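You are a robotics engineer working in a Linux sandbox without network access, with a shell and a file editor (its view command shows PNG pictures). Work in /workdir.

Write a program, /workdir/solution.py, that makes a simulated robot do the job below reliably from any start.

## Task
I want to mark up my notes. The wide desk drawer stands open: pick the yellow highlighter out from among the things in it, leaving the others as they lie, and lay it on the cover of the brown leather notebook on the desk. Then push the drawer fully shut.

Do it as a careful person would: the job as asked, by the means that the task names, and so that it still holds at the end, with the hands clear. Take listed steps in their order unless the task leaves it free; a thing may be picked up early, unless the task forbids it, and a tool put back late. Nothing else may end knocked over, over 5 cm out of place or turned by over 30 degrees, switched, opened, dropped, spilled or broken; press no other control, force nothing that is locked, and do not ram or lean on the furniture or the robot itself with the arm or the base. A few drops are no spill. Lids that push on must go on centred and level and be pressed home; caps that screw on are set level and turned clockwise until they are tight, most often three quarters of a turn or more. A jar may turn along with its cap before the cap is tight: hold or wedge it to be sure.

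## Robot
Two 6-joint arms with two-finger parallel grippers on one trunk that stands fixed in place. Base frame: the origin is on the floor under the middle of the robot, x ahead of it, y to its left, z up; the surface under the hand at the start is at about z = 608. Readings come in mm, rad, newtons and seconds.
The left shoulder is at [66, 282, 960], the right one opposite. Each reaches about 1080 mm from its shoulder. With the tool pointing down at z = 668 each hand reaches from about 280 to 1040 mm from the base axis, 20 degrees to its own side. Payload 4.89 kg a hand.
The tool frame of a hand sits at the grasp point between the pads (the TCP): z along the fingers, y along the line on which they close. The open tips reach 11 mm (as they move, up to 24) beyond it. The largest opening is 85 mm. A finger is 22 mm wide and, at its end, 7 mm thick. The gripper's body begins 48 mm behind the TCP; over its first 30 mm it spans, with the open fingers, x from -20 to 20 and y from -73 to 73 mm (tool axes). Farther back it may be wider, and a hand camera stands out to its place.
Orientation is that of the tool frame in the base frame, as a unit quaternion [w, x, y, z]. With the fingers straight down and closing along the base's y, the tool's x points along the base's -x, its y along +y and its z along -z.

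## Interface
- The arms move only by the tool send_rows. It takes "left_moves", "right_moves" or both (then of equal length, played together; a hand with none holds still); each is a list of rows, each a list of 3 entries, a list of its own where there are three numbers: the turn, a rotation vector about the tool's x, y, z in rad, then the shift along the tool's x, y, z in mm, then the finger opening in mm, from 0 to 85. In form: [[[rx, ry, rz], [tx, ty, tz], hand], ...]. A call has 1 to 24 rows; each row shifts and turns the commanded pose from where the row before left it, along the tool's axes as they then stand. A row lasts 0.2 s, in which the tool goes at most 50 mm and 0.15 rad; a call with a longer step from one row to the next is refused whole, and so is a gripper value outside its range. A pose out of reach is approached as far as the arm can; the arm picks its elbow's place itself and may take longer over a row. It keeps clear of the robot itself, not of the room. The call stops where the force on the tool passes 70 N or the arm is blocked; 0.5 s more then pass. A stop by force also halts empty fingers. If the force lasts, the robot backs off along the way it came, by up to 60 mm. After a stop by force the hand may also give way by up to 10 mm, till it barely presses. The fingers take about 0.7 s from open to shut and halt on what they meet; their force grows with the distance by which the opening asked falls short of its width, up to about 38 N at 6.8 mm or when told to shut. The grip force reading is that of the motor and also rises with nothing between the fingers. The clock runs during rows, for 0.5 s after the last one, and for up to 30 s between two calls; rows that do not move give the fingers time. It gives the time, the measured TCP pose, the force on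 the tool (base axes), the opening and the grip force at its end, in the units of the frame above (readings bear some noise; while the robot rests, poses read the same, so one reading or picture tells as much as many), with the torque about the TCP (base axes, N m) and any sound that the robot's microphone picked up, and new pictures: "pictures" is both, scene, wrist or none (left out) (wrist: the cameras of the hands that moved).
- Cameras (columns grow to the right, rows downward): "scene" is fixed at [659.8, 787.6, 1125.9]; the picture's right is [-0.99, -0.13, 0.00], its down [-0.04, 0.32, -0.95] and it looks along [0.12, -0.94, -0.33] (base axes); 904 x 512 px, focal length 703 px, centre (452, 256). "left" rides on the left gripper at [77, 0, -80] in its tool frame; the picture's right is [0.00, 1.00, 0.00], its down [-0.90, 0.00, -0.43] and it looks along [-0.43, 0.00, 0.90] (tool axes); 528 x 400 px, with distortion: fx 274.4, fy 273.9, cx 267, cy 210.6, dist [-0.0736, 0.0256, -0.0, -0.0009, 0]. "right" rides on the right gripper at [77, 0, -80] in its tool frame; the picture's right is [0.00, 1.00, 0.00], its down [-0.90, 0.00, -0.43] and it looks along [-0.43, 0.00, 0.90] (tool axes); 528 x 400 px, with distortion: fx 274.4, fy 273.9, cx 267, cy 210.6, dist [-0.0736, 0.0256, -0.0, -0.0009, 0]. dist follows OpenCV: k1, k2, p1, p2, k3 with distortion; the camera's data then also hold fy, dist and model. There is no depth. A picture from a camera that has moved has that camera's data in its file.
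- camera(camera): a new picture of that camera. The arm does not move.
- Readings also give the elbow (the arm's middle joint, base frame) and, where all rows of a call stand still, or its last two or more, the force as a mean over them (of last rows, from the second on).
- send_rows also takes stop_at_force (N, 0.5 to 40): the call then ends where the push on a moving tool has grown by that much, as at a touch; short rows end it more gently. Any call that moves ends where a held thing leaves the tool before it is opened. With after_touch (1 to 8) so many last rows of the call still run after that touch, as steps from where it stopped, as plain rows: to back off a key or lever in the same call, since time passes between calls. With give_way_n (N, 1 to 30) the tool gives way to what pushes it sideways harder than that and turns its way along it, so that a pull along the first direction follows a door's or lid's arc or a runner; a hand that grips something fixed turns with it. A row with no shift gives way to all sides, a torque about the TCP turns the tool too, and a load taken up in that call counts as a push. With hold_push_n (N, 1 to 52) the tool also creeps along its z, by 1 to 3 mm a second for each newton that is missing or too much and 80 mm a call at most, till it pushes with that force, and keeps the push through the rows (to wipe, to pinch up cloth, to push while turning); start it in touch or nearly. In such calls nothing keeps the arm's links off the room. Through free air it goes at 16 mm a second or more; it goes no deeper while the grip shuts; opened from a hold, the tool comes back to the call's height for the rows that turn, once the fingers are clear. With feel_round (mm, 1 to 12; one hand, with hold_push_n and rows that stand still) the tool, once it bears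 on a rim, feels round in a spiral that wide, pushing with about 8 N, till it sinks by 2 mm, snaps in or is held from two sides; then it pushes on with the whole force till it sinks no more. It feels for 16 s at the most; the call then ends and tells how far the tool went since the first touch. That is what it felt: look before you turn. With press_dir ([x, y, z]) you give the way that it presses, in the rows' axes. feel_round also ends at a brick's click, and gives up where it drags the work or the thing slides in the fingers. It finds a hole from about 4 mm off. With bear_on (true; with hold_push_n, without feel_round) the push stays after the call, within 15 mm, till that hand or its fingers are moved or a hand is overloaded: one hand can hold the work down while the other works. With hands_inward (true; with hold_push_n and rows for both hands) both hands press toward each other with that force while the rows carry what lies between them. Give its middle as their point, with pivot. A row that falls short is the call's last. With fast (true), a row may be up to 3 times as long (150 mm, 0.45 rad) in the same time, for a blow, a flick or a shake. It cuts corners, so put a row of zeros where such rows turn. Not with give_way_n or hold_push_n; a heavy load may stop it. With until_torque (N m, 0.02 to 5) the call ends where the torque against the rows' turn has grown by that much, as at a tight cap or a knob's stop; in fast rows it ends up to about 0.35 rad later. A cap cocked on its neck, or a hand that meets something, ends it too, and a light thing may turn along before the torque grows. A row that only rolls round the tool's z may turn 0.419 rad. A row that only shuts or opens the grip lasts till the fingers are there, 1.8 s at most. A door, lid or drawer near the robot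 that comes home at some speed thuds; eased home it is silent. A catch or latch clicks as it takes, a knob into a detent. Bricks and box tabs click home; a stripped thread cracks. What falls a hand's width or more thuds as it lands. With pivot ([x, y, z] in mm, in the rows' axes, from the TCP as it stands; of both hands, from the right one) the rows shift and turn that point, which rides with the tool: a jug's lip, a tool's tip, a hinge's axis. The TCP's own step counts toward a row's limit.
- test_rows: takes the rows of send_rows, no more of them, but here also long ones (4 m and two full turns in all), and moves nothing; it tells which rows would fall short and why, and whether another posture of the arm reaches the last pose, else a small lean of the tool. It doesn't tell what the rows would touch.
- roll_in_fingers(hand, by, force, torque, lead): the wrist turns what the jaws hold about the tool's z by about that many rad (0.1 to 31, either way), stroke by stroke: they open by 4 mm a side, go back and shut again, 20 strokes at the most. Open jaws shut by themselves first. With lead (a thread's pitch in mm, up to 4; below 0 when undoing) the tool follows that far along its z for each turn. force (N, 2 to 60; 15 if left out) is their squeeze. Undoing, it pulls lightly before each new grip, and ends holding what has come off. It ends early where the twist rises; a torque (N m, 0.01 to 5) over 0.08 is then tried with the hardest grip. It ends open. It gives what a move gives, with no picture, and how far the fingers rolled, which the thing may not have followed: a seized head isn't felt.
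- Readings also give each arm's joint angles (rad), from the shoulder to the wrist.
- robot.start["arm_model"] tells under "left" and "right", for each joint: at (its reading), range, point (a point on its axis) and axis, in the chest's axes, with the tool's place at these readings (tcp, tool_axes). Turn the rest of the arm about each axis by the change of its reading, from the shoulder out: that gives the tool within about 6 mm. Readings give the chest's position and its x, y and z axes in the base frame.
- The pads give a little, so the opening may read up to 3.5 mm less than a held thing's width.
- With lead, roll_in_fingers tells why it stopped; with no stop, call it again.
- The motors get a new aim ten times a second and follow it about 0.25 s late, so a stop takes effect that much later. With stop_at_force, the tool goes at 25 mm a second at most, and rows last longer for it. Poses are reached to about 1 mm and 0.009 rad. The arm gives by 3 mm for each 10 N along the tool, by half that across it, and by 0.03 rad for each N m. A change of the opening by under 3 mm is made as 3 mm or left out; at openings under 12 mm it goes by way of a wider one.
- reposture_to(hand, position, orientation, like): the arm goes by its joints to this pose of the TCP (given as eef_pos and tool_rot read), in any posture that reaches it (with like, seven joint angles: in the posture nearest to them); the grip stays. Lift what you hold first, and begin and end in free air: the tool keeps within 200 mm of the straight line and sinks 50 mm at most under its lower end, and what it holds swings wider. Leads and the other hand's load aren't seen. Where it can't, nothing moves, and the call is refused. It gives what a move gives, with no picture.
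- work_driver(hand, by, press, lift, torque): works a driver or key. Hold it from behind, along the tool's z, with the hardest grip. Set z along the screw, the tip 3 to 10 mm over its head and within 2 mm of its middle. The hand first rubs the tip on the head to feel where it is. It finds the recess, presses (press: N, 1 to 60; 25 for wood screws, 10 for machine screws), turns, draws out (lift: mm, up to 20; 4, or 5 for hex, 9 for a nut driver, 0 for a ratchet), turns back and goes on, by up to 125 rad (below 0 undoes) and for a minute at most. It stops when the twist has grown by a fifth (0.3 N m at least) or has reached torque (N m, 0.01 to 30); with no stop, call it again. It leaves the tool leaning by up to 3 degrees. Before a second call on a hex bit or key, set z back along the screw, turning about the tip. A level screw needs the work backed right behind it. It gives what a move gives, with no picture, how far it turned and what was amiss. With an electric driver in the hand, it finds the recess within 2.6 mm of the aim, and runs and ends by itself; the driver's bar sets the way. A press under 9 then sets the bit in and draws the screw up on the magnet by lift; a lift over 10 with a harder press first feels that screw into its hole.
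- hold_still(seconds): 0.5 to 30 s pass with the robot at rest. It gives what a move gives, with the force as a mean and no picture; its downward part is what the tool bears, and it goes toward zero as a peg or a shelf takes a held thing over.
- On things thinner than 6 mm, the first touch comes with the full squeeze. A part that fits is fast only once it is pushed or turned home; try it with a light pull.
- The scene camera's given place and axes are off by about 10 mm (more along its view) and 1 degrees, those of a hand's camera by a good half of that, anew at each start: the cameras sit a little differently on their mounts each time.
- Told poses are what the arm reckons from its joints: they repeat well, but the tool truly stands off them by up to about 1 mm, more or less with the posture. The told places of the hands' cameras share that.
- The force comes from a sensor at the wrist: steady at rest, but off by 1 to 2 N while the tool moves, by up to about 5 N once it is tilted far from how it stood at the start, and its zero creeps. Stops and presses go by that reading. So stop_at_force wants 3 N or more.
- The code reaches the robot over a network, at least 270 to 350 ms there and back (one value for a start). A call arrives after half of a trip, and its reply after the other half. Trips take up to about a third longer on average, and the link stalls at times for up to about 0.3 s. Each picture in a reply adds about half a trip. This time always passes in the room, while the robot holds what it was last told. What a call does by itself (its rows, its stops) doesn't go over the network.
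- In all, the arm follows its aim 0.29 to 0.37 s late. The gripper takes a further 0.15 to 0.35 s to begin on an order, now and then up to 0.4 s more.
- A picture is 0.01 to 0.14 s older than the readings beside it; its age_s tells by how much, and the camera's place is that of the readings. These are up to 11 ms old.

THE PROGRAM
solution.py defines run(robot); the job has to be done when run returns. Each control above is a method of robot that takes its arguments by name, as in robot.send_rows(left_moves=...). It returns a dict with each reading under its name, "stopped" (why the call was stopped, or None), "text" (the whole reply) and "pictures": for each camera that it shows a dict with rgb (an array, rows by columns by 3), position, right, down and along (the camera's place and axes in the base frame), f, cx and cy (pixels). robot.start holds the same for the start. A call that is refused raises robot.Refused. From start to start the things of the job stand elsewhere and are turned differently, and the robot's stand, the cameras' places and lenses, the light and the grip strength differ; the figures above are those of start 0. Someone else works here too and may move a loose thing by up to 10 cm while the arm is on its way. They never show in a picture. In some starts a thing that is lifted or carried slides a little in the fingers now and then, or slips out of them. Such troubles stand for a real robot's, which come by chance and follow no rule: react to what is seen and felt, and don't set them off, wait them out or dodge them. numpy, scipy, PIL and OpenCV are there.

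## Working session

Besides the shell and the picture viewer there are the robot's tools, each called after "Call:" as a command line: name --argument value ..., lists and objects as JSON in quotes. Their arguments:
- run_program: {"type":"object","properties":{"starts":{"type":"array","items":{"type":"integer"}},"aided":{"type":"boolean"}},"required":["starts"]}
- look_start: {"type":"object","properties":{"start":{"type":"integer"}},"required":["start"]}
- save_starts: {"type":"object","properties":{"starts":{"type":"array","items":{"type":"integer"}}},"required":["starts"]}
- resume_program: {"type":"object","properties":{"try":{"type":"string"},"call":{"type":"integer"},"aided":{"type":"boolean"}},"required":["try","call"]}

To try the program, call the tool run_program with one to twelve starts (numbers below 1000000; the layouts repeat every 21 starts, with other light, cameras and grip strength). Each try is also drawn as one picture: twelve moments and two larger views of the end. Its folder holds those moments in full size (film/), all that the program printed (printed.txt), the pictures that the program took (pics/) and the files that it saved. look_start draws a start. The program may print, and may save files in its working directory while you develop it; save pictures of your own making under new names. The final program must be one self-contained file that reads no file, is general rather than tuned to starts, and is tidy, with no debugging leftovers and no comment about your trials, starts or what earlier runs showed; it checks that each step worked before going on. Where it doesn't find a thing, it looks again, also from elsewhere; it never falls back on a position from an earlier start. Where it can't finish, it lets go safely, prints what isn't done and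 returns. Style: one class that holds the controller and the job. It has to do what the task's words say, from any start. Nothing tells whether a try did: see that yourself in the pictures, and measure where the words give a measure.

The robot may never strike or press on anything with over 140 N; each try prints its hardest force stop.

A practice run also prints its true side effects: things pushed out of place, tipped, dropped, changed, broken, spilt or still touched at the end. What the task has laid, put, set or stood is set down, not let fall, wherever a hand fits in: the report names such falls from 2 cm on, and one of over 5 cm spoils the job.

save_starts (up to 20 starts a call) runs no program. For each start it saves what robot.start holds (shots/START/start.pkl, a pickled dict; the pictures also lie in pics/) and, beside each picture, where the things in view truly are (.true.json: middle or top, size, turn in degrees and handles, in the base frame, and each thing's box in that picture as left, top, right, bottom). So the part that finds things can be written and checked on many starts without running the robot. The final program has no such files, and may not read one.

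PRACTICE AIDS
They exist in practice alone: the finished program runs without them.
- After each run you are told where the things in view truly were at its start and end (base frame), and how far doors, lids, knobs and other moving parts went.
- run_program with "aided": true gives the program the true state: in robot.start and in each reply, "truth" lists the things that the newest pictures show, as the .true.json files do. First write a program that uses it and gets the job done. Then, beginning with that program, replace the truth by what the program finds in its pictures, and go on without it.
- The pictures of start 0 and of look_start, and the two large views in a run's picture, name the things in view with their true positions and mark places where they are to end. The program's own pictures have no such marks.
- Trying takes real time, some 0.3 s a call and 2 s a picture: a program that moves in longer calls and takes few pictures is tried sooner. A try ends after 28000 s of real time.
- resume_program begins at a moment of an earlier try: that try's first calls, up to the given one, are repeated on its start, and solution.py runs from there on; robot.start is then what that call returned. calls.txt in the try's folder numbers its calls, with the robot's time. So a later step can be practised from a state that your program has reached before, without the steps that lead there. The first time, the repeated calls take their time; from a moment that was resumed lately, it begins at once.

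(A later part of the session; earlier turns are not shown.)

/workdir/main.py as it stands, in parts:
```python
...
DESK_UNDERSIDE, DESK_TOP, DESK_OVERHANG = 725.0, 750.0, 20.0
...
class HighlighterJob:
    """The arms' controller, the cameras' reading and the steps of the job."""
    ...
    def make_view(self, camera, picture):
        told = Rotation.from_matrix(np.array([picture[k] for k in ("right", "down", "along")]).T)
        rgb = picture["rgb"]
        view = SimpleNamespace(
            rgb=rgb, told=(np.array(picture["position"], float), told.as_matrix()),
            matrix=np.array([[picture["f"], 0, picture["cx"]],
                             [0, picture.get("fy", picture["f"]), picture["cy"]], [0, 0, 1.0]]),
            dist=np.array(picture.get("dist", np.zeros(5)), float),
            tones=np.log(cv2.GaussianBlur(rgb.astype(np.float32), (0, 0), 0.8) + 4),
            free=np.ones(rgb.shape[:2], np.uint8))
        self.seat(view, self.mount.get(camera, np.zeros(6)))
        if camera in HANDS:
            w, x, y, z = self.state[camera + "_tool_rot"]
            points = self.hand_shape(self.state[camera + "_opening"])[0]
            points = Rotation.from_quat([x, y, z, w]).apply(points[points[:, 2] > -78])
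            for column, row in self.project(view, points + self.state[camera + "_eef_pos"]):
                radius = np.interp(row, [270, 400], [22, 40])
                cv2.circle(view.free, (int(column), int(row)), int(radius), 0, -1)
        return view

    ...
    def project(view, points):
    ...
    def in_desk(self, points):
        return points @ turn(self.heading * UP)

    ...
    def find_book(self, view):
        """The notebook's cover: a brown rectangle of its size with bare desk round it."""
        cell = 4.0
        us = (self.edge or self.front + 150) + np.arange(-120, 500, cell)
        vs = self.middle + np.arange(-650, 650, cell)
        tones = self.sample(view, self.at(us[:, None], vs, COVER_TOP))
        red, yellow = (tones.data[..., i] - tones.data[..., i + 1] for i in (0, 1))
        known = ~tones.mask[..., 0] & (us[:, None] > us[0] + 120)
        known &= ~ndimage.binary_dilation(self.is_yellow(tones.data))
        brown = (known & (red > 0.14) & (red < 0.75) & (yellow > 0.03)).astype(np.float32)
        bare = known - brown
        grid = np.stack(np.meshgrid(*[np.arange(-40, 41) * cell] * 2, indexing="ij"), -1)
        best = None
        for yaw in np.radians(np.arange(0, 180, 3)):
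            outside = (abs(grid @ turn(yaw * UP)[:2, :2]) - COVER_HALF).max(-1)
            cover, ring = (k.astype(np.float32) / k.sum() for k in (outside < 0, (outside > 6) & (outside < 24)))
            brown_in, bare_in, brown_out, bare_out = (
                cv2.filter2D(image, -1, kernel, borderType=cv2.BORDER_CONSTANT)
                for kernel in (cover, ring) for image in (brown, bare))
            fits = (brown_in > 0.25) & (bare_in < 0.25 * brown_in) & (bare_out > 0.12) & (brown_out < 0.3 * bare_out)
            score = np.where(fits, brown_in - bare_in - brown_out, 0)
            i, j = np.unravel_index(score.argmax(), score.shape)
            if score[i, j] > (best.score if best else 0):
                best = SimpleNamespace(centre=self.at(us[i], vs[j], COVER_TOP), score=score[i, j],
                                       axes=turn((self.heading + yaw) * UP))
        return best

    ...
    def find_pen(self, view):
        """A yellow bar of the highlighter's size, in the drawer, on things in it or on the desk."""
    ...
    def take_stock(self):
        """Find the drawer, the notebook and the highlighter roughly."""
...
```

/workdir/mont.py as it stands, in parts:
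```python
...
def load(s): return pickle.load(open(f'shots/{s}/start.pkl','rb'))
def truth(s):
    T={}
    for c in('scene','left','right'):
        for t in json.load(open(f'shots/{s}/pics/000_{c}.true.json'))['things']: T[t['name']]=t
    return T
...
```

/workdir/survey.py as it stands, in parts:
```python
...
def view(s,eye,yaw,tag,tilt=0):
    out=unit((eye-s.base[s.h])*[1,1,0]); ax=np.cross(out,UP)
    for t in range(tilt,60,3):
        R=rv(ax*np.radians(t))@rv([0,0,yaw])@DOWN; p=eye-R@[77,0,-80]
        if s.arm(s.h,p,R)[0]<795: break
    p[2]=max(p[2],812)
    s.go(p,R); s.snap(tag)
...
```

```bash
cd /workdir && sed -n 420,890p main.py
```

```text
        offset = view.position - pen.centre
        return (towards @ offset) / (towards @ pen.axis), normal @ offset

    def find_pen(self, view):
        """A yellow bar of the highlighter's size, in the drawer, on things in it or on the desk."""
        best, least = None, 2.2
        for rays, height in itertools.product(self.yellow_patches(view), (DRAWER_FLOOR, 650, DESK_TOP, COVER_TOP)):
            points = self.on_level(view, rays, height + PEN_RADIUS)
            pen = SimpleNamespace(centre=points.mean(0), axis=np.linalg.eigh(np.cov(points.T))[1][:, 2])
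            u, v, _ = self.in_desk(pen.centre)
            if u < self.front + (100 if height >= DESK_TOP else 0) or abs(v - self.middle) > 650:
                continue
            along, across = self.beside(view, rays, pen)
            widths = [np.ptp(across[part]) for part in np.array_split(np.argsort(along), 4)]
            misfit = (abs(np.ptp(along) - YELLOW_LENGTH) / 20 + abs(np.mean(widths) - 16) / 5
                      + np.ptp(widths) / 10 + 0.4 * (height == 650))
            if misfit < least:
                best, least = pen, misfit
        return best

    def trace(self, view, pen):
        """Rays through the highlighter's middle line, and all the rays through its yellow part."""
        parts = []
        for rays in self.yellow_patches(view):
            along, across = self.beside(view, rays, pen)
            if np.mean((abs(along) < 90) & (abs(across) < 30)) > 0.7:
                parts.append(rays)
        if not parts:
            return None
        rays = np.vstack(parts)
        along, across = self.beside(view, rays, pen)
        slices = (abs(along - place) < 4 for place in np.arange(along.min() + 14, along.max() - 12, 8))
        middle = [unit(rays[s].mean(0)) for s in slices if s.any() and 12 < np.ptp(across[s]) < 23]
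        return (np.array(middle), rays) if len(middle) >= 4 else None

    def fit_pen(self, views, pen):
        """Refine the highlighter's axis; None if it is not there. One view leaves its height as it is."""
        for _ in range(2):
            traces = [(view, *found) for view in views if (found := self.trace(view, pen))]
            if 2 * len(traces) <= len(views):
                return None
            side, start = unit(np.cross(UP, pen.axis)), pen
            spread = np.array([30, 0.3, 30, 0.3] if len(views) > 1 else [30, 0.3, 0.1, 0.001])

            def moved(x):
                return SimpleNamespace(centre=start.centre + x[0] * side + x[2] * UP,
                                       axis=unit(start.axis + x[1] * side + x[3] * UP))

            def misses(x):
                return np.concatenate([self.beside(view, middle, moved(x))[1] for view, middle, _ in traces])

            best = least_squares(lambda x: np.r_[2 * misses(x), x / spread], np.zeros(4),
                                 loss="soft_l1", x_scale=spread).x
            pen = moved(best)
        if np.percentile(abs(misses(best)), 85) > 2:
            return None
        ends = np.array([np.percentile(self.beside(view, rays, pen)[0], [0.5, 99.5]) for view, _, rays in traces])
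        low, high = np.percentile(ends[:, 0], 35), np.percentile(ends[:, 1], 65)
        pen.length, pen.seen = high - low, (low, high)
        if pen.length > YELLOW_LENGTH - 14:
            pen.centre = pen.centre + (low + high) / 2 * pen.axis
        return pen if pen.length < YELLOW_LENGTH + 22 else None

    def still_there(self, pen):
        """The highlighter as the hand's camera sees it now, if it has kept its place."""
        seen = self.fit_pen([self.picture()], pen)
        if seen is None or max(-seen.seen[0], seen.seen[1]) > YELLOW_LENGTH / 2 + 14 or seen.length < 55:
            return None
        seen.centre = seen.centre + ((pen.centre - seen.centre) @ seen.axis) * seen.axis
        return seen if np.linalg.norm(seen.centre - pen.centre) < 5 and seen.axis @ pen.axis > 0.995 else None

    def search(self, finder, last, what):
        """Look for a thing: where it last was, then through the fixed camera, then from many places."""
        def views():
            if last is not None:
                yield self.look_at(last.centre)
            yield self.picture("scene")
            for (u, z, tilt), v in itertools.product(((0, 1050, 0.0), (220, 1100, 0.0), (-90, 900, 0.45)),
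                                                     (0, 220, -220)):
                yield self.look(self.at(self.front + u, self.middle + v, z), tilt=tilt)

        found = next(filter(None, map(finder, views())), None)
        need(found, f"the {what} is not to be seen")
        return found

    def look_at(self, place):
        u, v, z = self.in_desk(place)
        return self.look(self.at(max(u - 110, self.front - 20), v, z + 310))

    # ---------------------------------------------------------------- what stands round it

    def outlines(self, views, centre):
        """Points on the edges of the things round a place, by sweeping a level through the views."""
        heights = centre[2] + np.arange(-30, 96, 2.0)
        size, plain = views[0].rgb.shape[1::-1], []
        for view in views:
            image = cv2.undistort(view.rgb, view.matrix, view.dist).astype(np.float32)
            image = cv2.GaussianBlur(np.sqrt(image / image.mean()), (0, 0), 0.8)
            free = cv2.undistort(view.free, view.matrix, view.dist)
            plain.append((view, image, (image - cv2.GaussianBlur(image, (0, 0), 2.5)) * free[..., None], free))

        def level(view, height):
            return view.matrix @ view.axes.T @ np.c_[[1, 0, 0], [0, 1, 0], height * UP - view.position]

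        clouds = []
        for view, image, detail, free in plain[-5:]:
            slopes = [(400 * cv2.Sobel(image, cv2.CV_32F, *order)).astype(np.int16) for order in ((1, 0), (0, 1))]
            rows, columns = np.nonzero(cv2.Canny(*slopes, 30, 60, L2gradient=True) * free)
            rays = np.c_[columns, rows, np.ones(len(rows))] @ np.linalg.inv(view.matrix).T @ view.axes.T
            near = np.linalg.norm((self.on_level(view, rays, centre[2] + 35) - centre)[:, :2], axis=1) < 190
            rows, columns, rays = rows[near], columns[near], rays[near]

            def window(product):
                return cv2.blur(product, (5, 5))[rows, columns].sum(1)

            own, likeness = window(detail * detail) + 1e-4, []
            for height in heights:
                warps = (cv2.warpPerspective(other_detail, level(view, height) @ np.linalg.inv(level(other, height)),
                                             size) for other, _, other_detail, _ in plain if other is not view)
                each = [2 * window(warp * detail) / (own + window(warp * warp)) for warp in warps]
                likeness.append(np.sort(each, 0)[-4:].mean(0))
            likeness = np.array(likeness)
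            height, best = heights[likeness.argmax(0)], likeness.max(0)
            rival = np.where(abs(heights[:, None] - height) > 12, likeness, -1).max(0)
            sure = (best > 0.7) & (best - rival > 0.12) & (height > heights[0]) & (height < heights[-1])
            clouds.append(self.on_level(view, rays[sure], height[sure]))
        confirmed = [cloud[cKDTree(np.vstack(clouds[:i] + clouds[i + 1:])).query(cloud, k=4)[0][:, -1] < 3]
                     for i, cloud in enumerate(clouds)]
        return np.vstack(confirmed)

    def free_space(self, points, pen):
        """A function that gives the distance from places to the furniture and to the other things."""
        cell, half = 2.0, 100
        corner = self.in_desk(pen.centre) - [half * cell, half * cell, 12]
        us, vs = (corner[i] + cell * np.arange(2 * half) for i in (0, 1))
        tops = np.full((2 * half, 2 * half), -np.inf)
        along = (points - pen.centre) @ pen.axis
        aside = np.linalg.norm(np.cross(points - pen.centre, pen.axis), axis=1)
        above = points[:, 2] - pen.centre[2] - along.clip(-PEN_HALF, PEN_HALF) * pen.axis[2]
        own = (abs(along) < PEN_HALF + 5) & (aside < np.where(above < 0, 16, 13))
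        things = self.in_desk(points[~own & (above > -3)])
        index = np.round((things - corner)[:, :2] / cell).astype(int)
        inside = ((index >= 0) & (index < 2 * half)).all(1)
        np.maximum.at(tops, tuple(index[inside].T), things[inside, 2])
        tops[(us > self.front - FRONT_THICKNESS - 1) & (us < self.front + 1)] = FRONT_TOP
        tops[(us > self.front) & (us < self.front + 12)] = FRONT_TOP - 25
        if pen.centre[2] < DESK_UNDERSIDE:
            tops[us > self.edge - 1] = DESK_TOP
        cover = self.off_cover(self.at(us[:, None], vs, 0))
        if pen.centre[2] < COVER_TOP:
            tops[cover < 2] = COVER_TOP
        solid = corner[2] + cell * np.arange(100) <= tops[..., None] + cell / 2
        solid[0, 0, 0] = True
        distance = ndimage.distance_transform_edt(~solid, sampling=cell) - cell / 2

        def room(places):
            index = np.moveaxis((self.in_desk(places) - corner) / cell, -1, 0)
            return ndimage.map_coordinates(distance, index, order=1, cval=50.0)

        return room

    def survey(self):
        """Look closely at the notebook and all round the highlighter; give the free space there."""
        book_view = self.look_at(self.book.centre)
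        u, v, z = self.in_desk(self.pen.centre)
        u = max(self.front, u - 150)
        views = [self.look(self.at(u + du, v + dv, z + dz), yaw, tilt) for du, dv, dz, yaw, tilt in SURVEY]
        if self.hand not in self.mount:
            self.calibrate([book_view] + views)
            self.heading = self.find_heading([book_view] + views) if self.edge is None else self.heading
        if z < DESK_UNDERSIDE:
            self.front = self.find_front(views, self.front - 35, self.front + 35)
        if self.edge is None:
            self.edge = self.find_edge([book_view] + views, self.front + 100, self.front + 330)
        self.book = self.find_book(book_view) or self.search(self.find_book, None, "notebook")
        guess = next(filter(None, map(self.find_pen, views[::-1])), self.pen)
        pen = self.fit_pen(views, guess)
        need(pen and pen.length > 70, "the highlighter is not where it was")
        self.pen = pen
        return self.free_space(self.outlines(views, pen.centre), pen)

    # ---------------------------------------------------------------- planning

    def plan_lay(self, held, pitches):
        """The best pose that lays a highlighter, whose middle is at `held` in the tool, on the cover."""
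        yaws = np.radians(np.arange(0, 360, 10))
        spots = np.array(list(itertools.product(range(-72, 73, 8), range(-48, 49, 8), [PEN_RADIUS])))
        centres = (self.book.centre + spots @ self.book.axes.T)[:, None]
        level = turn(yaws[:, None] * UP) @ TOOL_DOWN
        overhang = np.maximum(*(self.off_cover(centres + end * level[..., 0]) for end in (-PEN_HALF, PEN_HALF)))
        off_centre = np.linalg.norm(spots[:, :2], axis=1)[:, None] + 2 * (overhang + 4).clip(0)
        best = None
        for pitch, extra in pitches:
            axes = level @ turn([0, pitch, 0])
            position = centres - axes @ held
            span, _, twist = self.posture(position + 35 * UP, axes)
            cost = off_centre + 0.3 * (span - 765).clip(0) + extra + 2 * abs(twist - self.twist_now())
            cost[~self.reaches(position + 35 * UP, axes) | (overhang > 15)] = np.inf
            i, j = np.unravel_index(cost.argmin(), cost.shape)
            if cost[i, j] < (best.cost if best else np.inf):
                best = SimpleNamespace(position=position[i, j], axes=axes[j], cost=cost[i, j],
                                       centre=centres[i, 0], axis=level[j, :, 0])
        return best

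    def twist_now(self):
        return self.posture(*self.pose())[2]

    def way_out(self, pen):
        """The shift that brings the highlighter from under the desk's edge before it is lifted past it."""
        line = pen.centre + np.linspace(-PEN_HALF, PEN_HALF, 14)[:, None] * pen.axis
        for back in range(0, 200, 4):
            points = line - self.at(back, 0, 0)
            if pen.centre[2] > DESK_UNDERSIDE or (self.in_desk(points)[:, 0].max() < self.edge - PEN_RADIUS - 4
                                                  and self.off_cover(points).min() > PEN_RADIUS + 4):
                break
        return -self.at(back, 0, 0)

    @staticmethod
    def grasp_pose(pen, grasp):
        x = grasp.way * pen.axis
        y = unit(np.cross(x, UP))
        axes = np.c_[x, y, np.cross(x, y)] @ grasp.lean
        return pen.centre - axes @ grasp.held, axes

    def plan_grasp(self, room):
        """The grasp with the best room round the hand from which the notebook can be reached too."""
        pen, best = self.pen, None
        shape, wanted = self.hand_shape(NARROW)
        out = self.way_out(pen)
        path = np.array([0 * UP, 20 * UP + out / 3, 45 * UP + out * 2 / 3, 70 * UP + out])
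        for degrees, offset in itertools.product(range(-35, 36, 5), range(-36, 37, 6)):
            pitch, lay = np.radians(degrees), None
            for way, roll in itertools.product((1, -1), (0.0, -0.12, 0.12)):
                lean = turn([roll, 0, 0]) @ turn([0, pitch, 0])
                lowest = max(lean[2] @ [x, y, FINGER_TIP] for x in (-10, 10) for y in (-20, 20))
                depth = (lowest - (PEN_RADIUS - 1.5)) / lean[2, 2]
                grasp = SimpleNamespace(way=way, lean=lean, pitch=pitch, path=path,
                                        held=depth * UP + offset * lean[0])
                position, axes = self.grasp_pose(pen, grasp)
                if not self.reaches(position + np.array([0 * UP, 190 * UP]), axes).all():
                    continue
                grasp.room = (room(position + path[:, None] + shape @ axes.T) - wanted).min()
                grasp.cost = (6 * (6 - min(grasp.room, 6)) + 30 * max(-grasp.room, 0) + 0.3 * abs(degrees)
                              + 0.2 * abs(offset) + 70 * abs(roll) + 2 * abs(self.posture(position, axes)[2]))
                if best is None or grasp.cost < best.cost:
                    lay = lay or self.plan_lay(grasp.held, [(pitch, 0)]) or SimpleNamespace(cost=150)
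                    grasp.cost += lay.cost
                    best = grasp if best is None or grasp.cost < best.cost else best
        return best

    # ---------------------------------------------------------------- the steps of the job

    def take_stock(self):
        """Find the drawer, the notebook and the highlighter roughly."""
        views = [self.make_view(camera, self.robot.start["pictures"][camera]) for camera in (*HANDS, "scene")]
        between = np.mean([self.state[hand + "_eef_pos"] for hand in HANDS], 0)
        self.heading = self.find_heading(views[:2])
        u, self.middle, _ = self.in_desk(between)
        self.front = self.find_front(views[:2], u - 300, u + 350)
        self.middle = next(filter(None, map(self.find_handle, views[:2])), (None, self.middle))[1]
        self.book = max(filter(None, map(self.find_book, views)), key=lambda book: book.score, default=None)
        self.pen = next(filter(None, map(self.find_pen, views)), None)
        self.choose_hand()
        self.book = self.book or self.search(self.find_book, None, "notebook")

    def choose_hand(self):
        places = [self.pen.centre if self.pen else self.at(self.front + 110, self.middle, 0)]
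        places += [self.book.centre] if self.book else []
        self.use(min(HANDS, key=lambda hand: max(np.linalg.norm((p - self.shoulder[hand])[:2]) for p in places)))

    def pick(self):
        """Take the highlighter and lift it over the desk's level."""
        self.choose_hand()
        grasp = self.plan_grasp(self.survey())
        if (grasp is None or grasp.room < 0) and not self.pulled and self.pen.centre[2] < DESK_UNDERSIDE:
            self.pull_drawer()
            grasp = self.plan_grasp(self.survey())
        need(grasp and grasp.room > -6, "there is no room to take the highlighter")
        position, axes = self.grasp_pose(self.pen, grasp)
        out = grasp.path[-1] * [1, 1, 0]
        self.go(np.r_[(position + out)[:2], max(TRAVEL_HEIGHT, position[2] + 70)], axes, opening=NARROW)
        for step, speed in ((grasp.path[-1], 25), (grasp.path[1] + 15 * UP, 20), (6 * UP, 12)):
            pen = self.still_there(self.pen)
            need(pen, "the highlighter has moved")
            position, axes = self.grasp_pose(pen, grasp)
            need(self.move(position + step, axes, speed=speed, guard=5), "the hand met something on its way down")
        resting = min(abs(pen.centre[2] - PEN_RADIUS - level) for level in (DRAWER_FLOOR, DESK_TOP, COVER_TOP)) < 4
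        if not self.move(position - (6 if resting else 0) * UP, axes, speed=5, guard=4):
            self.shift(1.5 * UP)
        need(self.pose()[0][2] < position[2] + 5, "the fingers stand on something beside the highlighter")
        need(self.still_there(pen), "the highlighter has moved")
        grasp.position, grasp.axes = self.pose()
        self.grasp = grasp
        self.grip(0)
        need(self.holding(), "the fingers did not close on the highlighter")
        top = out + (max(TRAVEL_HEIGHT + 10, position[2] + 40) - position[2]) * UP
        for step in (grasp.path[1], grasp.path[-1], top) if out.any() else (25 * UP, top):
            self.move(grasp.position + step, grasp.axes, speed=70)
            need(self.holding() and not self.state["stopped"], "the highlighter slipped out on the way up")

    def check_hold(self):
        """Make sure that the highlighter is in the fingers, and note how it has slid in them."""
        position, axes = self.pose()
        view = self.picture()
        along = axes @ turn([0, self.grasp.pitch, 0])[0]
        pen = SimpleNamespace(centre=position + axes @ self.grasp.held, axis=along)
        need(self.holding() and self.yellow_patches(view), "the highlighter is no longer in the fingers")
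        seen = self.fit_pen([view], pen)
        if seen:
            self.grasp.held = self.grasp.held + ((seen.centre - pen.centre) @ along) * (along @ axes)
        return view

    def lay(self):
        """Carry the highlighter over the notebook, lower it till it lies there and let go."""
        self.check_hold()
        for _ in range(5):
            pitches = [(self.grasp.pitch + more, 150 * abs(more)) for more in np.arange(-4, 5) * 0.1]
            lay = self.plan_lay(self.grasp.held, [p for p in pitches if abs(p[0]) < 0.85])
            need(lay, "the notebook is out of this hand's reach")
            self.go(lay.position + 38 * UP, lay.axes, speed=100)
            planned, view = self.book, self.check_hold()
            self.book = self.find_book(view) or self.search(self.find_book, None, "notebook")
            steady = np.linalg.norm(self.book.centre - planned.centre) < 14
            if steady and np.linalg.norm(self.pose()[0] - lay.position) < 50:
                break
        else:
            need(False, "the notebook does not keep its place")
        self.move(lay.position + 6 * UP, lay.axes, speed=25, guard=12)
        need(self.holding(), "the highlighter slipped out over the notebook")
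        for guard in (5, 15):
            need(not self.move(lay.position - 8 * UP, lay.axes, speed=6, guard=guard), "the cover was not felt")
            need(self.holding(), "the highlighter slipped out over the notebook")
            if self.pose()[0][2] < lay.position[2] + 4:
                break
        need(self.pose()[0][2] < lay.position[2] + 15, "something is in the way on the notebook")
        self.grip(NARROW + 6)
        self.shift(35 * UP, speed=40)
        self.pen = SimpleNamespace(centre=lay.centre, axis=lay.axis)

    def lies_on_cover(self):
        view = self.look_at(self.book.centre)
        self.book = self.find_book(view) or self.search(self.find_book, None, "notebook")
        self.pen = self.find_pen(view) or self.search(self.find_pen, self.pen, "highlighter")
        ends = self.pen.centre + np.array([[-1], [1]]) * YELLOW_LENGTH / 2 * self.pen.axis
        return (self.pen.centre[2] > DESK_TOP and self.off_cover(self.pen.centre) < -20
                and self.off_cover(ends).max() < 20)

    def pull_drawer(self):
        """Hook the fingers behind the drawer's front and draw it out further, for more room."""
        self.pulled = True
        inward = self.at(1, 0, 0)
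        axes = turn(self.heading * UP) @ TOOL_DOWN
        hook = self.at(self.front + 24, self.middle, FRONT_TOP + FINGER_TIP - 16)
        self.go(np.r_[hook[:2], TRAVEL_HEIGHT], axes, opening=0)
        need(self.move(hook, axes, speed=25, guard=5), "the hand met something behind the drawer's front")
        if self.move(hook - 26 * inward, axes, speed=12):
            self.move(hook - 85 * inward, axes, speed=20, guard=15)
        drawn = max((hook - self.pose()[0]) @ inward - 13, 0)
        self.shift(18 * inward, speed=40)
        self.rise()
        self.front -= drawn
        self.pen.centre = self.pen.centre - drawn * inward

    def plan_push(self):
        """A hand, and its pose with the closed fingertips on the front above the handle."""
        stroke = self.at(self.edge + DESK_OVERHANG + FRONT_THICKNESS - self.front, 0, 0)
        first = self.hand
        for aside, self.hand, tilt in itertools.product((0, 100, -100, 200, -200),
                                                        sorted(HANDS, key=lambda h: h != first), (0.96, 1.13)):
            axes = turn(-tilt * self.at(0, 1, 0)) @ turn(self.heading * UP) @ TOOL_DOWN
            touch = self.at(self.front - FRONT_THICKNESS, self.middle + aside, PUSH_HEIGHT) - axes @ [-10, 0, 24]
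            back = self.at(-30, 0, 0)
            if self.reaches(touch + np.array([back, back + 140 * UP, stroke, stroke + 2 * back + 140 * UP]), axes).all():
                hand, self.hand = self.hand, first
                return hand, touch, axes
        self.hand = first
        need(False, "the drawer's front is out of reach")

    def shut_drawer(self):
        """Push the drawer home, slowly, till it stands firm where the desk's edge says it should."""
        inward = self.at(1, 0, 0)
        view = self.look(self.at(self.front - 60, self.middle, 1000))
        self.front, self.middle = self.find_handle(view) or (self.front, self.middle)
        hand, touch, axes = self.plan_push()
        self.use(hand)
        stroke = self.edge + DESK_OVERHANG + FRONT_THICKNESS - self.front
        self.go(touch - 30 * inward + 140 * UP, axes, opening=0)
        need(self.move(touch - 30 * inward, axes, speed=25, guard=8), "the hand met something before the drawer")

        def pushed():
            return (self.pose()[0] - touch) @ inward

        def force():
            return -inward @ self.state[self.hand + "_contact_force"]

        if stroke > 40 and self.move(touch + 15 * inward, axes, speed=15):
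            sliding = force()
            self.move(touch + (stroke - 8) * inward, axes, speed=25, guard=18)
        else:
            sliding = 0
            self.move(touch + (stroke - 8) * inward, axes, speed=10, guard=18)
        firm = min(max(44, sliding + 10), 55)
        for _ in range(40):
            if force() > firm or pushed() > stroke + 15 or not self.shift(1.5 * inward):
                break
        depth, pressed = pushed(), force() > firm or self.state["stopped"]
        self.front += max(depth, 0)
        self.shift(-20 * inward, speed=30)
        self.go(touch + (depth - 60) * inward, axes, speed=60)
        self.shift(140 * UP, speed=100)
        need(pressed and abs(depth - stroke) < 10, "the drawer did not come home")
        seen = self.find_handle(self.look(self.at(self.edge - 110, self.middle, 980)))
        self.front = seen[0] if seen else self.front
        need(self.front > self.edge + DESK_OVERHANG + FRONT_THICKNESS - 10, "the drawer stands open again")

    def let_go(self):
        """Set a held highlighter back where it was taken, and bring the hand into free air."""
        if self.holding() and self.grasp:
            self.rise()
            above = self.grasp.position + self.grasp.path[-1]
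            self.move(np.r_[above[:2], max(above[2], TRAVEL_HEIGHT + 10)], self.grasp.axes, speed=100)
            if self.move(above, speed=25, guard=8):
                self.move(self.grasp.position, speed=12, guard=6)
        if self.opening[self.hand] == 0 and self.state[self.hand + "_opening"] > 3:
            self.grip(max(NARROW, self.state[self.hand + "_opening"] + 8))
        self.grasp = None
        self.rise()

    def attempt(self, step):
        """Do a step, and begin it anew after a setback. True once it has worked."""
        for number in range(TRIES):
            try:
                step(number > 0)
                return True
            except (RuntimeError, self.robot.Refused) as setback:
                print(f"Setback: {setback}.")
            try:
                self.let_go()
            except (RuntimeError, self.robot.Refused) as setback:
                print(f"Setback while letting go: {setback}.")
                return False
        return False

    def fetch(self, again):
        if self.book is None:
            self.take_stock()
        if again or self.pen is None:
            self.pen = self.search(self.find_pen, self.pen, "highlighter")
        self.pick()
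        self.lay()
        need(self.lies_on_cover(), "the highlighter did not stay on the cover")

    def finish(self, _):
        self.shut_drawer()

    def run(self):
        if not self.attempt(self.fetch):
            print("Not done: the highlighter is not on the notebook, and the drawer is still open.")
        elif not self.attempt(self.finish):
            print("Not done: the highlighter is on the notebook, but the drawer is not shut.")
        else:
            print("Done: the highlighter lies on the notebook and the drawer is shut.")


def run(robot):
    HighlighterJob(robot).run()
```

```bash
cd /workdir && cat off.py mont.py sheet.py; cat base.py | head -80; ls runs; nproc
```

```text
import main,pickle,glob,time,sys,numpy as np,cv2
from types import SimpleNamespace as NS
from mont import load,truth
np.set_printoptions(precision=1,suppress=True,linewidth=200)
def yawerr(a,deg): return (np.degrees(np.arctan2(a[1],a[0]))-deg+90)%180-90
for s in range(12):
    d=load(s);T=truth(s); j=main.HighlighterJob(NS(start=d)); j.choose_hand=lambda:None; j.search=lambda *a:None
    t=time.time(); j.take_stock()
    h=j.in_desk(np.array(T['wide desk drawer']['handles'][0]))
    V=[j.make_view(c,d['pictures'][c]) for c in('left','right','scene')]
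    f=lambda x,n:None if x is None else (x.centre-T[n]['centre']).round()
    print(s,'front %.0f mid %.0f'%(j.front-h[0]-50,j.middle-h[1]),'book',[f(j.find_book(v),'leather notebook') for v in V],'pen',[f(j.find_pen(v),'highlighter') for v in V],'%.1f'%(time.time()-t))
    if s==3: cv2.imwrite('m0.png',np.hstack([v.rgb//(2-v.free[...,None]) for v in V[:2]])[...,::-1])
import pickle,json,sys,numpy as np,cv2
def load(s): return pickle.load(open(f'shots/{s}/start.pkl','rb'))
def truth(s):
    T={}
    for c in('scene','left','right'):
        for t in json.load(open(f'shots/{s}/pics/000_{c}.true.json'))['things']: T[t['name']]=t
    return T
if __name__=='__main__':
    ss=[int(a) for a in sys.argv[2:]]
    rows=[]
    for s in ss:
        d=load(s);P=d['pictures']
        sc=cv2.resize(P['scene']['rgb'],(706,400),interpolation=cv2.INTER_AREA)
        r=np.hstack([sc,P['right']['rgb'],P['left']['rgb']]).copy()
        cv2.putText(r,str(s),(10,30),0,1,(255,255,0),2)
        rows.append(r)
    cv2.imwrite(sys.argv[1],np.vstack(rows)[...,::-1])
import pickle,cv2,numpy as np,sys
L=pickle.load(open(sys.argv[1]+'/log.pkl','rb'))
tags=sys.argv[3:]
ims=[]
for i,x in enumerate(L):
    if tags and x[0] not in tags: continue
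    im=cv2.resize(x[2]['rgb'],(440,333),interpolation=cv2.INTER_AREA); cv2.putText(im,f'{i} {x[0]}',(5,20),0,.6,(255,255,0),2); ims.append(im)
while len(ims)%4: ims.append(ims[0]*0)
cv2.imwrite(sys.argv[2],np.vstack([np.hstack(ims[i:i+4]) for i in range(0,len(ims),4)])[...,::-1])
import pickle
import numpy as np
from scipy.spatial.transform import Rotation as Rot

def quat(q): return Rot.from_quat([q[1],q[2],q[3],q[0]]).as_matrix()
DOWN=np.diag([-1.,1,-1])
def Rz(a): return Rot.from_euler('z',a,degrees=True).as_matrix()
def Ry(a): return Rot.from_euler('y',a,degrees=True).as_matrix()
def Rx(a): return Rot.from_euler('x',a,degrees=True).as_matrix()
class B:
    def __init__(s,robot):
        s.r=robot; s.last=robot.start; s.op={'left':85,'right':85}; s.log=[]
    def pose(s,h): return np.array(s.last[h+'_eef_pos']),quat(s.last[h+'_tool_rot'])
    def rows(s,h,p,R,op=None,step=40,turn=.14):
        p0,R0=s.pose(h)
        if op is not None: s.op[h]=op
        rv=Rot.from_matrix(R0.T@R).as_rotvec()
        n=int(max(1,np.ceil(np.linalg.norm(p-p0)/step),np.ceil(np.linalg.norm(rv)/turn)))
        out=[]
        for i in range(n):
            Ri=R0@Rot.from_rotvec(rv*i/n).as_matrix()
            out.append([(rv/n).tolist(),(Ri.T@(p-p0)/n).tolist(),s.op[h]])
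        return out
    def go(s,h,p,R,op=None,step=40,turn=.14,**k):
        p=np.array(p,float)
        rows=s.rows(h,p,R,op,step,turn)
        for i in range(0,len(rows),24):
            s.last=s.r.send_rows(**{h+'_moves':rows[i:i+24]},**k)
            if s.last['stopped']: print('STOP',s.last['stopped']);break
        q,Q=s.pose(h)
        print(h,'err',np.round(q-p,1),np.round(np.degrees(Rot.from_matrix(R.T@Q).as_rotvec()),2),s.last[h+'_joint angles'],s.last[h+'_contact_force'])
    def snap(s,c,tag=''):
        r=s.r.camera(camera=c)
        s.log.append((tag,c,r,s.last))
        return r
    def save(s,name='log.pkl'): pickle.dump(s.log,open(name,'wb'))
002_start4
003_start4
004_start0
004_start1
004_start11
004_start3
004_start5
004_start6
004_start8
004_start9
2
```

View /workdir/m0.png

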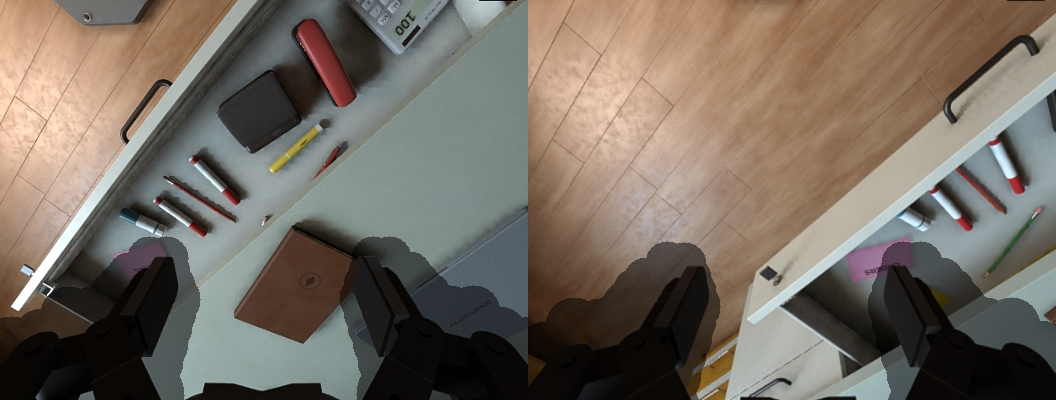

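```bash
cd /workdir && cat > off2.py <<'EOF'
import main,pickle,glob,time,sys,numpy as np,cv2
from types import SimpleNamespace as NS
from mont import load,truth
np.set_printoptions(precision=1,suppress=True,linewidth=200)
ims=[]
for s in range(12):
    d=load(s);T=truth(s); j=main.HighlighterJob(NS(start=d)); j.choose_hand=lambda:None; j.search=lambda *a:None
    j.take_stock()
    h=j.in_desk(np.array(T['wide desk drawer']['handles'][0]))
    V=[j.make_view(c,d['pictures'][c]) for c in('left','right','scene')]
    o=np.array([j.front,j.middle,0])
    print(s,'true book',j.in_desk(np.array(T['leather notebook']['centre']))-o,'pen',j.in_desk(np.array(T['highlighter']['centre']))-o)
    print('    ',[None if b is None else ((j.in_desk(b.centre)-o).round()[:2].tolist(),round(float(b.score),2)) for b in map(j.find_book,V)],[None if b is None else (j.in_desk(b.centre)-o).round().tolist() for b in map(j.find_pen,V)])
    if s in (6,10,7,1):
        row=[]
        for v in V:
            im=v.rgb.copy(); b=j.find_book(v)
            if b is not None:
                c=b.centre+np.array([[1,1,0],[1,-1,0],[-1,-1,0],[-1,1,0]])*[106,75,0]@b.axes.T
                cv2.polylines(im,[j.project(v,c).astype(np.int32)],True,(0,255,0),1)
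            p=j.find_pen(v)
            if p is not None: cv2.circle(im,tuple(int(x) for x in j.project(v,p.centre[None])[0]),12,(255,0,255),2)
            row.append(cv2.resize(im,(int(im.shape[1]*330/im.shape[0]),330)))
        ims.append(np.hstack(row))
cv2.imwrite('m0.png',np.vstack(ims)[...,::-1])
EOF
python3 off2.py
```

```text
0 true book [312.8 162.4 758. ] pen [124.7  28.4 617. ]
     [([322.0, 166.0], 0.23), None, ([314.0, 182.0], 0.77)] [[124.0, 25.0, 616.0], [125.0, 40.0, 616.0], None]
1 true book [325.6 -44.8 758. ] pen [117.5  37.2 617. ]
     [None, ([326.0, -42.0], 0.52), ([334.0, -98.0], 0.44)] [[125.0, 25.0, 616.0], [127.0, 38.0, 616.0], [921.0, -598.0, 776.0]]
2 true book [ 333.9 -139.4  758. ] pen [121.1  29.4 617. ]
     [None, ([302.0, -122.0], 0.55), None] [[126.0, 27.0, 616.0], None, None]
3 true book [342.2 -30.4 758. ] pen [190.2 120.2 616. ]
     [([330.0, -18.0], 0.84), None, ([358.0, 54.0], 0.51)] [[186.0, 121.0, 616.0], None, [207.0, 163.0, 616.0]]
4 true book [327.  -27.5 758. ] pen [121.6  30.1 617. ]
     [None, None, ([310.0, -90.0], 0.8)] [[124.0, 27.0, 616.0], [127.0, 35.0, 616.0], [128.0, 2.0, 616.0]]
5 true book [331.5  52.6 758. ] pen [177.5  26.6 616. ]
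     [None, None, ([358.0, 66.0], 0.98)] [[175.0, 24.0, 616.0], [180.0, 24.0, 616.0], [209.0, 34.0, 616.0]]
6 true book [318.4 -49.1 758. ] pen [123.4  25.9 617. ]
     [([470.0, 242.0], 0.27), None, ([326.0, -58.0], 0.87)] [[115.0, 29.0, 616.0], [128.0, 28.0, 616.0], [165.0, 23.0, 616.0]]
7 true book [326.7 202.2 758. ] pen [125.7  25.2 617. ]
     [([318.0, 206.0], 0.78), None, ([142.0, -546.0], 0.31)] [None, [127.0, 28.0, 616.0], [871.0, -584.0, 776.0]]
8 true book [327.2  64.  758. ] pen [ 72.2  32.  616. ]
     [None, None, ([326.0, 46.0], 0.67)] [[91.0, 26.0, 616.0], [85.0, 35.0, 616.0], [82.0, 28.0, 616.0]]
9 true book [334.6 203.8 758. ] pen [177.    8.3 616. ]
     [None, None, ([362.0, 222.0], 0.92)] [[186.0, 0.0, 616.0], None, [194.0, 23.0, 616.0]]
10 true book [301.8  93.2 758. ] pen [123.2  -7.4 617. ]
     [([170.0, 510.0], 0.28), ([298.0, 90.0], 0.39), None] [[121.0, -7.0, 616.0], [126.0, -9.0, 616.0], [118.0, -17.0, 616.0]]
11 true book [ 299.5 -140.8  758. ] pen [123.5  29.7 617. ]
     [([294.0, -134.0], 0.98), None, ([282.0, -158.0], 0.87)] [[126.0, 29.0, 616.0], None, [122.0, 16.0, 616.0]]
```

View /workdir/m0.png

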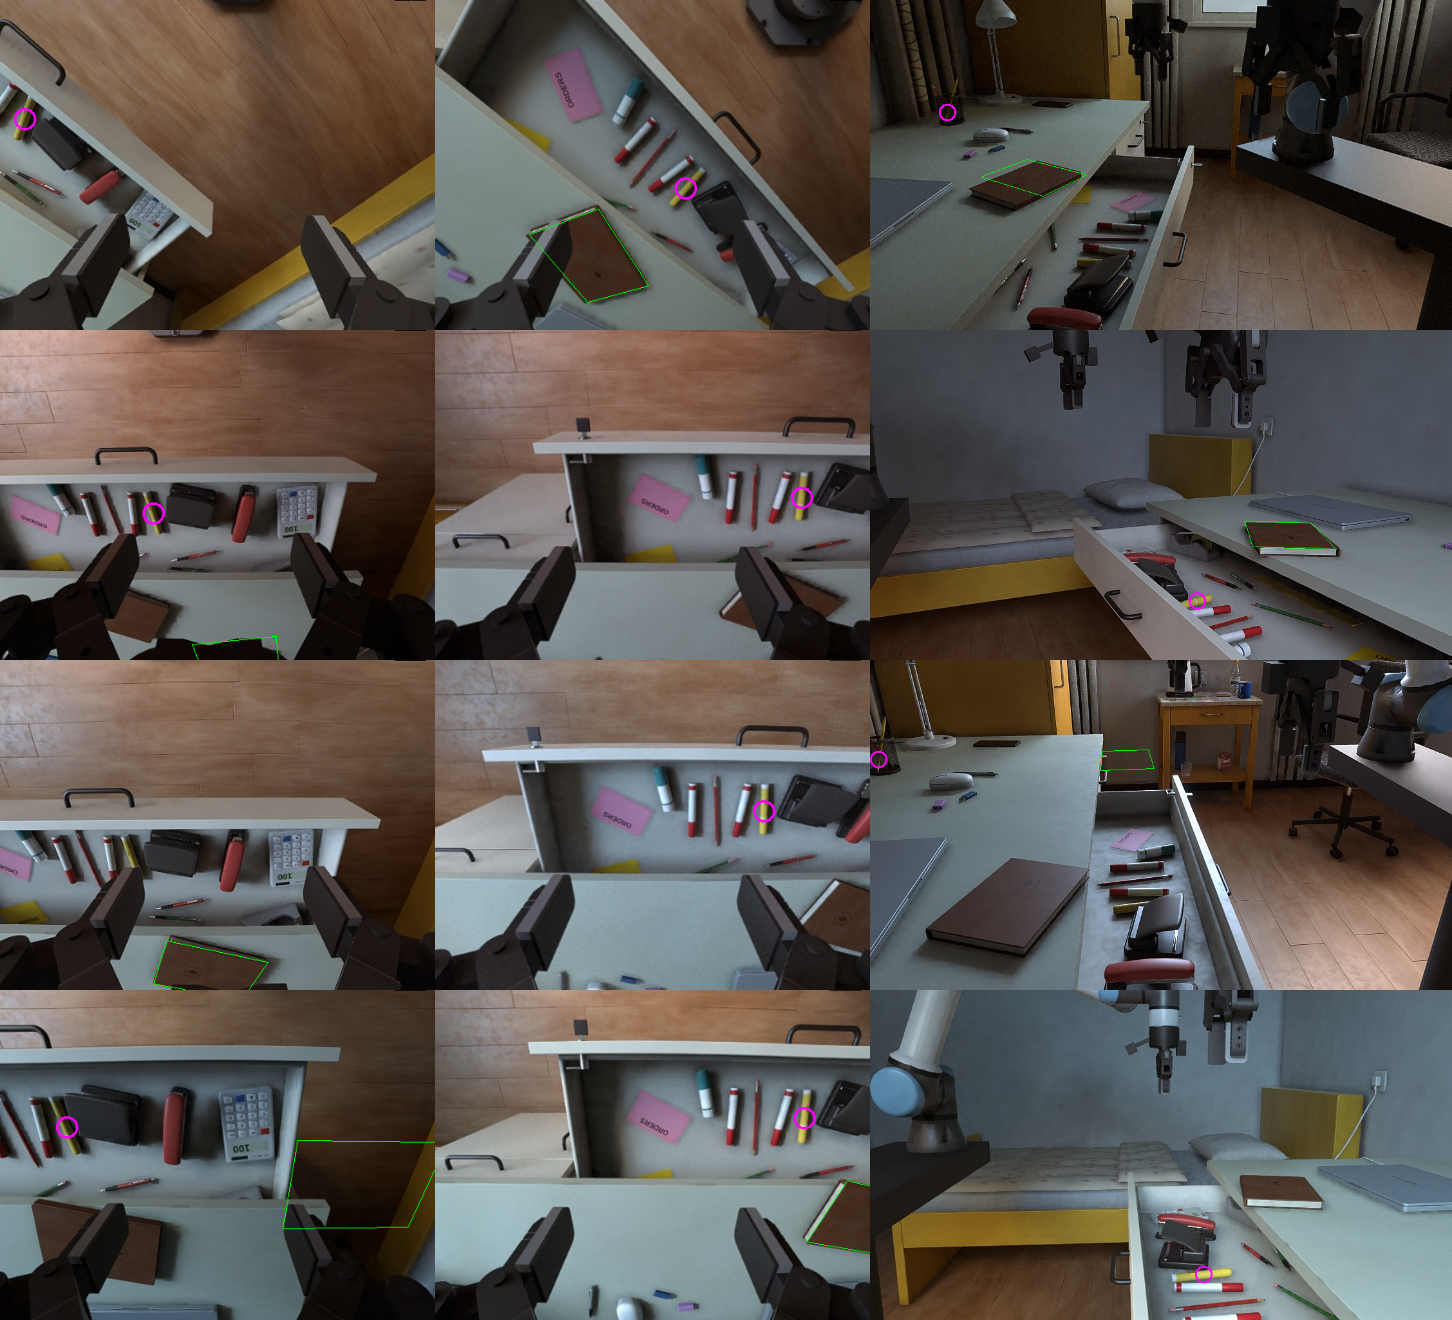

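```bash
cd /workdir && python3 - <<'EOF'
import re
s=open('main.py').read()
s=s.replace("""            points = Rotation.from_quat([x, y, z, w]).apply(points[points[:, 2] > -78])
""","""            points = Rotation.from_quat([x, y, z, w]).apply(points[points[:, 2] > -78])
            view.free[-24:] = 0
""")
s=s.replace("""        us = (self.edge or self.front + 150) + np.arange(-120, 500, cell)
        vs = self.middle + np.arange(-650, 650, cell)
""","""        us = (self.edge or self.front + 200) + np.arange(-120, 450, cell)
        vs = self.middle + np.arange(-560, 560, cell)
""")
s=s.replace("""            score = np.where(fits, brown_in - bare_in - brown_out, 0)
""","""            score = np.where(fits & on_desk, brown_in - bare_in - brown_out, 0)
""")
s=s.replace("""        bare = known - brown
""","""        bare = known - brown
        on_desk = (us[:, None] > us[0] + 120) & (abs(vs - self.middle) < 420)
""")
s=s.replace("""            if u < self.front + (100 if height >= DESK_TOP else 0) or abs(v - self.middle) > 650:
""","""            if not (100 if height >= DESK_TOP else 0) < u - self.front < 650 or abs(v - self.middle) > 480:
""")
open('main.py','w').write(s)
EOF
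python3 off2.py | grep -v true
python3 - <<'EOF'
import pickle
L=pickle.load(open('/workdir/runs/004_start3/log.pkl','rb'))
print([(x[0],x[1]) for x in L]); print(L[0][2].keys()); print(L[0][3].keys()); print(L[0][4][:3])
L=pickle.load(open('/workdir/runs/003_start4/log.pkl','rb'))
print([(x[0],x[1]) for x in L]);print(len(L[0]))
EOF
cat survey.py | tail -50
```

```text
     [None, None, ([344.0, 176.0], 0.45)] [[124.0, 25.0, 616.0], [125.0, 40.0, 616.0], None]
     [None, ([324.0, -44.0], 0.52), ([332.0, -100.0], 0.46)] [[125.0, 25.0, 616.0], [127.0, 38.0, 616.0], None]
     [None, None, None] [[126.0, 27.0, 616.0], None, None]
     [([328.0, -16.0], 0.86), None, ([348.0, 52.0], 0.51)] [[186.0, 121.0, 616.0], None, [207.0, 163.0, 616.0]]
     [None, None, ([312.0, -88.0], 0.81)] [[124.0, 27.0, 616.0], [127.0, 35.0, 616.0], [128.0, 2.0, 616.0]]
     [None, None, ([356.0, 68.0], 0.99)] [[175.0, 24.0, 616.0], [180.0, 24.0, 616.0], [209.0, 34.0, 616.0]]
     [None, None, ([324.0, -64.0], 0.87)] [[115.0, 29.0, 616.0], [128.0, 28.0, 616.0], [165.0, 23.0, 616.0]]
     [([304.0, 212.0], 0.37), None, None] [None, [127.0, 28.0, 616.0], None]
     [None, None, ([352.0, 32.0], 0.49)] [[91.0, 26.0, 616.0], [85.0, 35.0, 616.0], [82.0, 28.0, 616.0]]
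     [None, None, ([364.0, 220.0], 0.92)] [[186.0, 0.0, 616.0], None, [194.0, 23.0, 616.0]]
     [None, ([320.0, 56.0], 0.39), ([264.0, 36.0], 0.58)] [[121.0, -7.0, 616.0], [126.0, -9.0, 616.0], [118.0, -17.0, 616.0]]
     [([292.0, -132.0], 0.87), None, ([284.0, -160.0], 0.87)] [[126.0, 29.0, 616.0], None, [122.0, 16.0, 616.0]]
[('over', 'left'), ('nb', 'left'), ('close', 'left'), ('close', 'left'), ('close', 'left'), ('close', 'left'), ('close', 'left'), ('close', 'left'), ('close', 'left')]
dict_keys(['position', 'right', 'down', 'along', 'f', 'cx', 'cy', 'fy', 'dist', 'model', 'age_s', 'rgb'])
dict_keys(['stopped', 'text', 't', 'left_eef_pos', 'left_tool_rot', 'left_contact_force', 'left_moment', 'left_opening', 'left_grip_force', 'left_joint angles', 'left_elbow', 'right_eef_pos', 'right_tool_rot', 'right_contact_force', 'right_moment', 'right_opening', 'right_grip_force', 'right_joint angles', 'right_elbow', "left joints allow a turn about the tool's z of", 'chest position', 'chest axes', 'truth'])
[{'name': 'highlighter', 'centre': [532.0, 601.0, 616.0], 'size': [122.0, 17.0, 17.0], 'yaw': -47.0, 'tilt': 0, 'foot_top_z': [608.0, 625.0]}, {'name': 'leather notebook', 'centre': [746.0, 602.0, 758.0], 'size': [150.0, 212.0, 16.0], 'yaw': 61.0, 'tilt': 0, 'foot_top_z': [750.0, 765.0]}, {'name': 'wide desk drawer', 'centre': [587.0, 475.0, 636.0], 'handles': [[451.0, 339.0, 652.0]], 'moves': 'slides', 'axis': [-0.71, -0.71, 0.0], 'now': 260.0, 'shut_open': [0.0, 340.0]}]
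[('over', 'right'), ('nb', 'right'), ('close', 'right'), ('close', 'right'), ('close', 'right'), ('close', 'right'), ('close', 'right'), ('scene', 'scene'), ('pre0', 'right'), ('pre1', 'right'), ('pre2', 'right'), ('down', 'right'), ('grip', 'right'), ('lift', 'right'), ('above', 'right'), ('set', 'right'), ('open', 'right'), ('up', 'right'), ('p0', 'right'), ('p1', 'right'), ('push', 'right'), ('push', 'right'), ('push', 'right'), ('push', 'right'), ('push', 'right'), ('shut', 'right'), ('back', 'right'), ('end', 'right')]
5
        h=h or s.h; p=np.array(p,float); p0,R0=s.pose(h)
        if R is None: R=R0
        if op is not None: s.op[h]=op
        a0,a1=s.split(h,p0,R0),s.split(h,p,R)
        n=int(max(1,np.ceil(np.linalg.norm(p-p0)/(speed*.2)),np.ceil(np.linalg.norm(a1-a0)/.12)))
        Rs=[s.join(a0+(a1-a0)*i/n) for i in range(n+1)]
        rows=[[Rot.from_matrix(A.T@B).as_rotvec().tolist(),(A.T@(p-p0)/n).tolist(),s.op[h]] for A,B in zip(Rs,Rs[1:])]
        for i in range(0,n,24):
            s.now=s.r.send_rows(**{h+'_moves':rows[i:i+24]},**k)
            if s.now['stopped']: print('STOP',s.now['stopped']);break
        q,Q=s.pose(h)
        if np.linalg.norm(q-p)>4: print(h,s.now['t'],q,'err',np.round(q-p,1),np.round(np.degrees(Rot.from_matrix(R.T@Q).as_rotvec()),1),'F',s.now[h+'_contact_force'],s.now[h+'_opening'],s.now[h+'_grip_force'],'rho %.0f'%s.arm(h,q,Q)[0],s.now[h+'_joint angles'][3],[l for l in s.now['text'].split('\n') if not l.startswith(('left','right','chest','t:'))])
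    def snap(s,tag,c=None):
        c=c or s.h
        r=s.r.camera(camera=c); s.log.append((tag,c,r['pictures'][c],{k:v for k,v in s.now.items() if k!='pictures'},r.get('truth')))
        for t in r.get('truth',[]): s.T[t['name']]=t
    def look(s,target,eye,yaw,tag):
        eye=np.array(eye,float); side=np.array([-np.sin(yaw),np.cos(yaw),0])
        for _ in range(40):
            d=unit(target-eye); y=unit(side-d*(side@d)); 
            R=np.c_[np.cross(y,d),y,d]@rv([0,np.radians(10),0])
            p=eye-R@[77,0,-80]
            if s.arm(s.h,p,R)[0]<795: break
            eye+=10*unit((s.base[s.h]-eye)*[1,1,0])
        p[2]=max(p[2],815)
        s.go(p,R); s.snap(tag)

def view(s,eye,yaw,tag,tilt=0):
    out=unit((eye-s.base[s.h])*[1,1,0]); ax=np.cross(out,UP)
    for t in range(tilt,60,3):
        R=rv(ax*np.radians(t))@rv([0,0,yaw])@DOWN; p=eye-R@[77,0,-80]
        if s.arm(s.h,p,R)[0]<795: break
    p[2]=max(p[2],812)
    s.go(p,R); s.snap(tag)
def run(robot):
    s=J(robot); s.T={t['name']:t for t in robot.start['truth']}; T=s.T
    try:
        D=T['wide desk drawer']; U=unit(-np.array(D['axis'])); V=np.cross(UP,U); H=np.array(D['handles'][0]); psi=np.arctan2(U[1],U[0])
        O=H*[1,1,0]+50*U
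        nb=np.array(T['leather notebook']['centre'])
        s.h='left' if nb[1]>0 else 'right'; o='right' if nb[1]>0 else 'left'
        sg=np.sign(s.base[o][1])
        s.go([430,sg*560,1100],DOWN,h=o)
        view(s,O-60*U+1120*UP,psi,'over')
        view(s,nb-130*U+300*UP,psi,'nb')
        pen=np.array(T['highlighter']['centre']); v=(pen-O)@V
        for du,dv,z,yaw,tilt in((-130,0,920,0,20),(-20,0,960,0,0),(10,80,900,-35,0),(90,45,900,0,0),(90,-45,900,0,0),(10,-80,900,35,0),(45,0,890,0,0)):
            view(s,O+du*U+(v+dv)*V+z*UP,psi+np.radians(yaw),'close',tilt)
    finally:
        pickle.dump(s.log,open('log.pkl','wb'))
```

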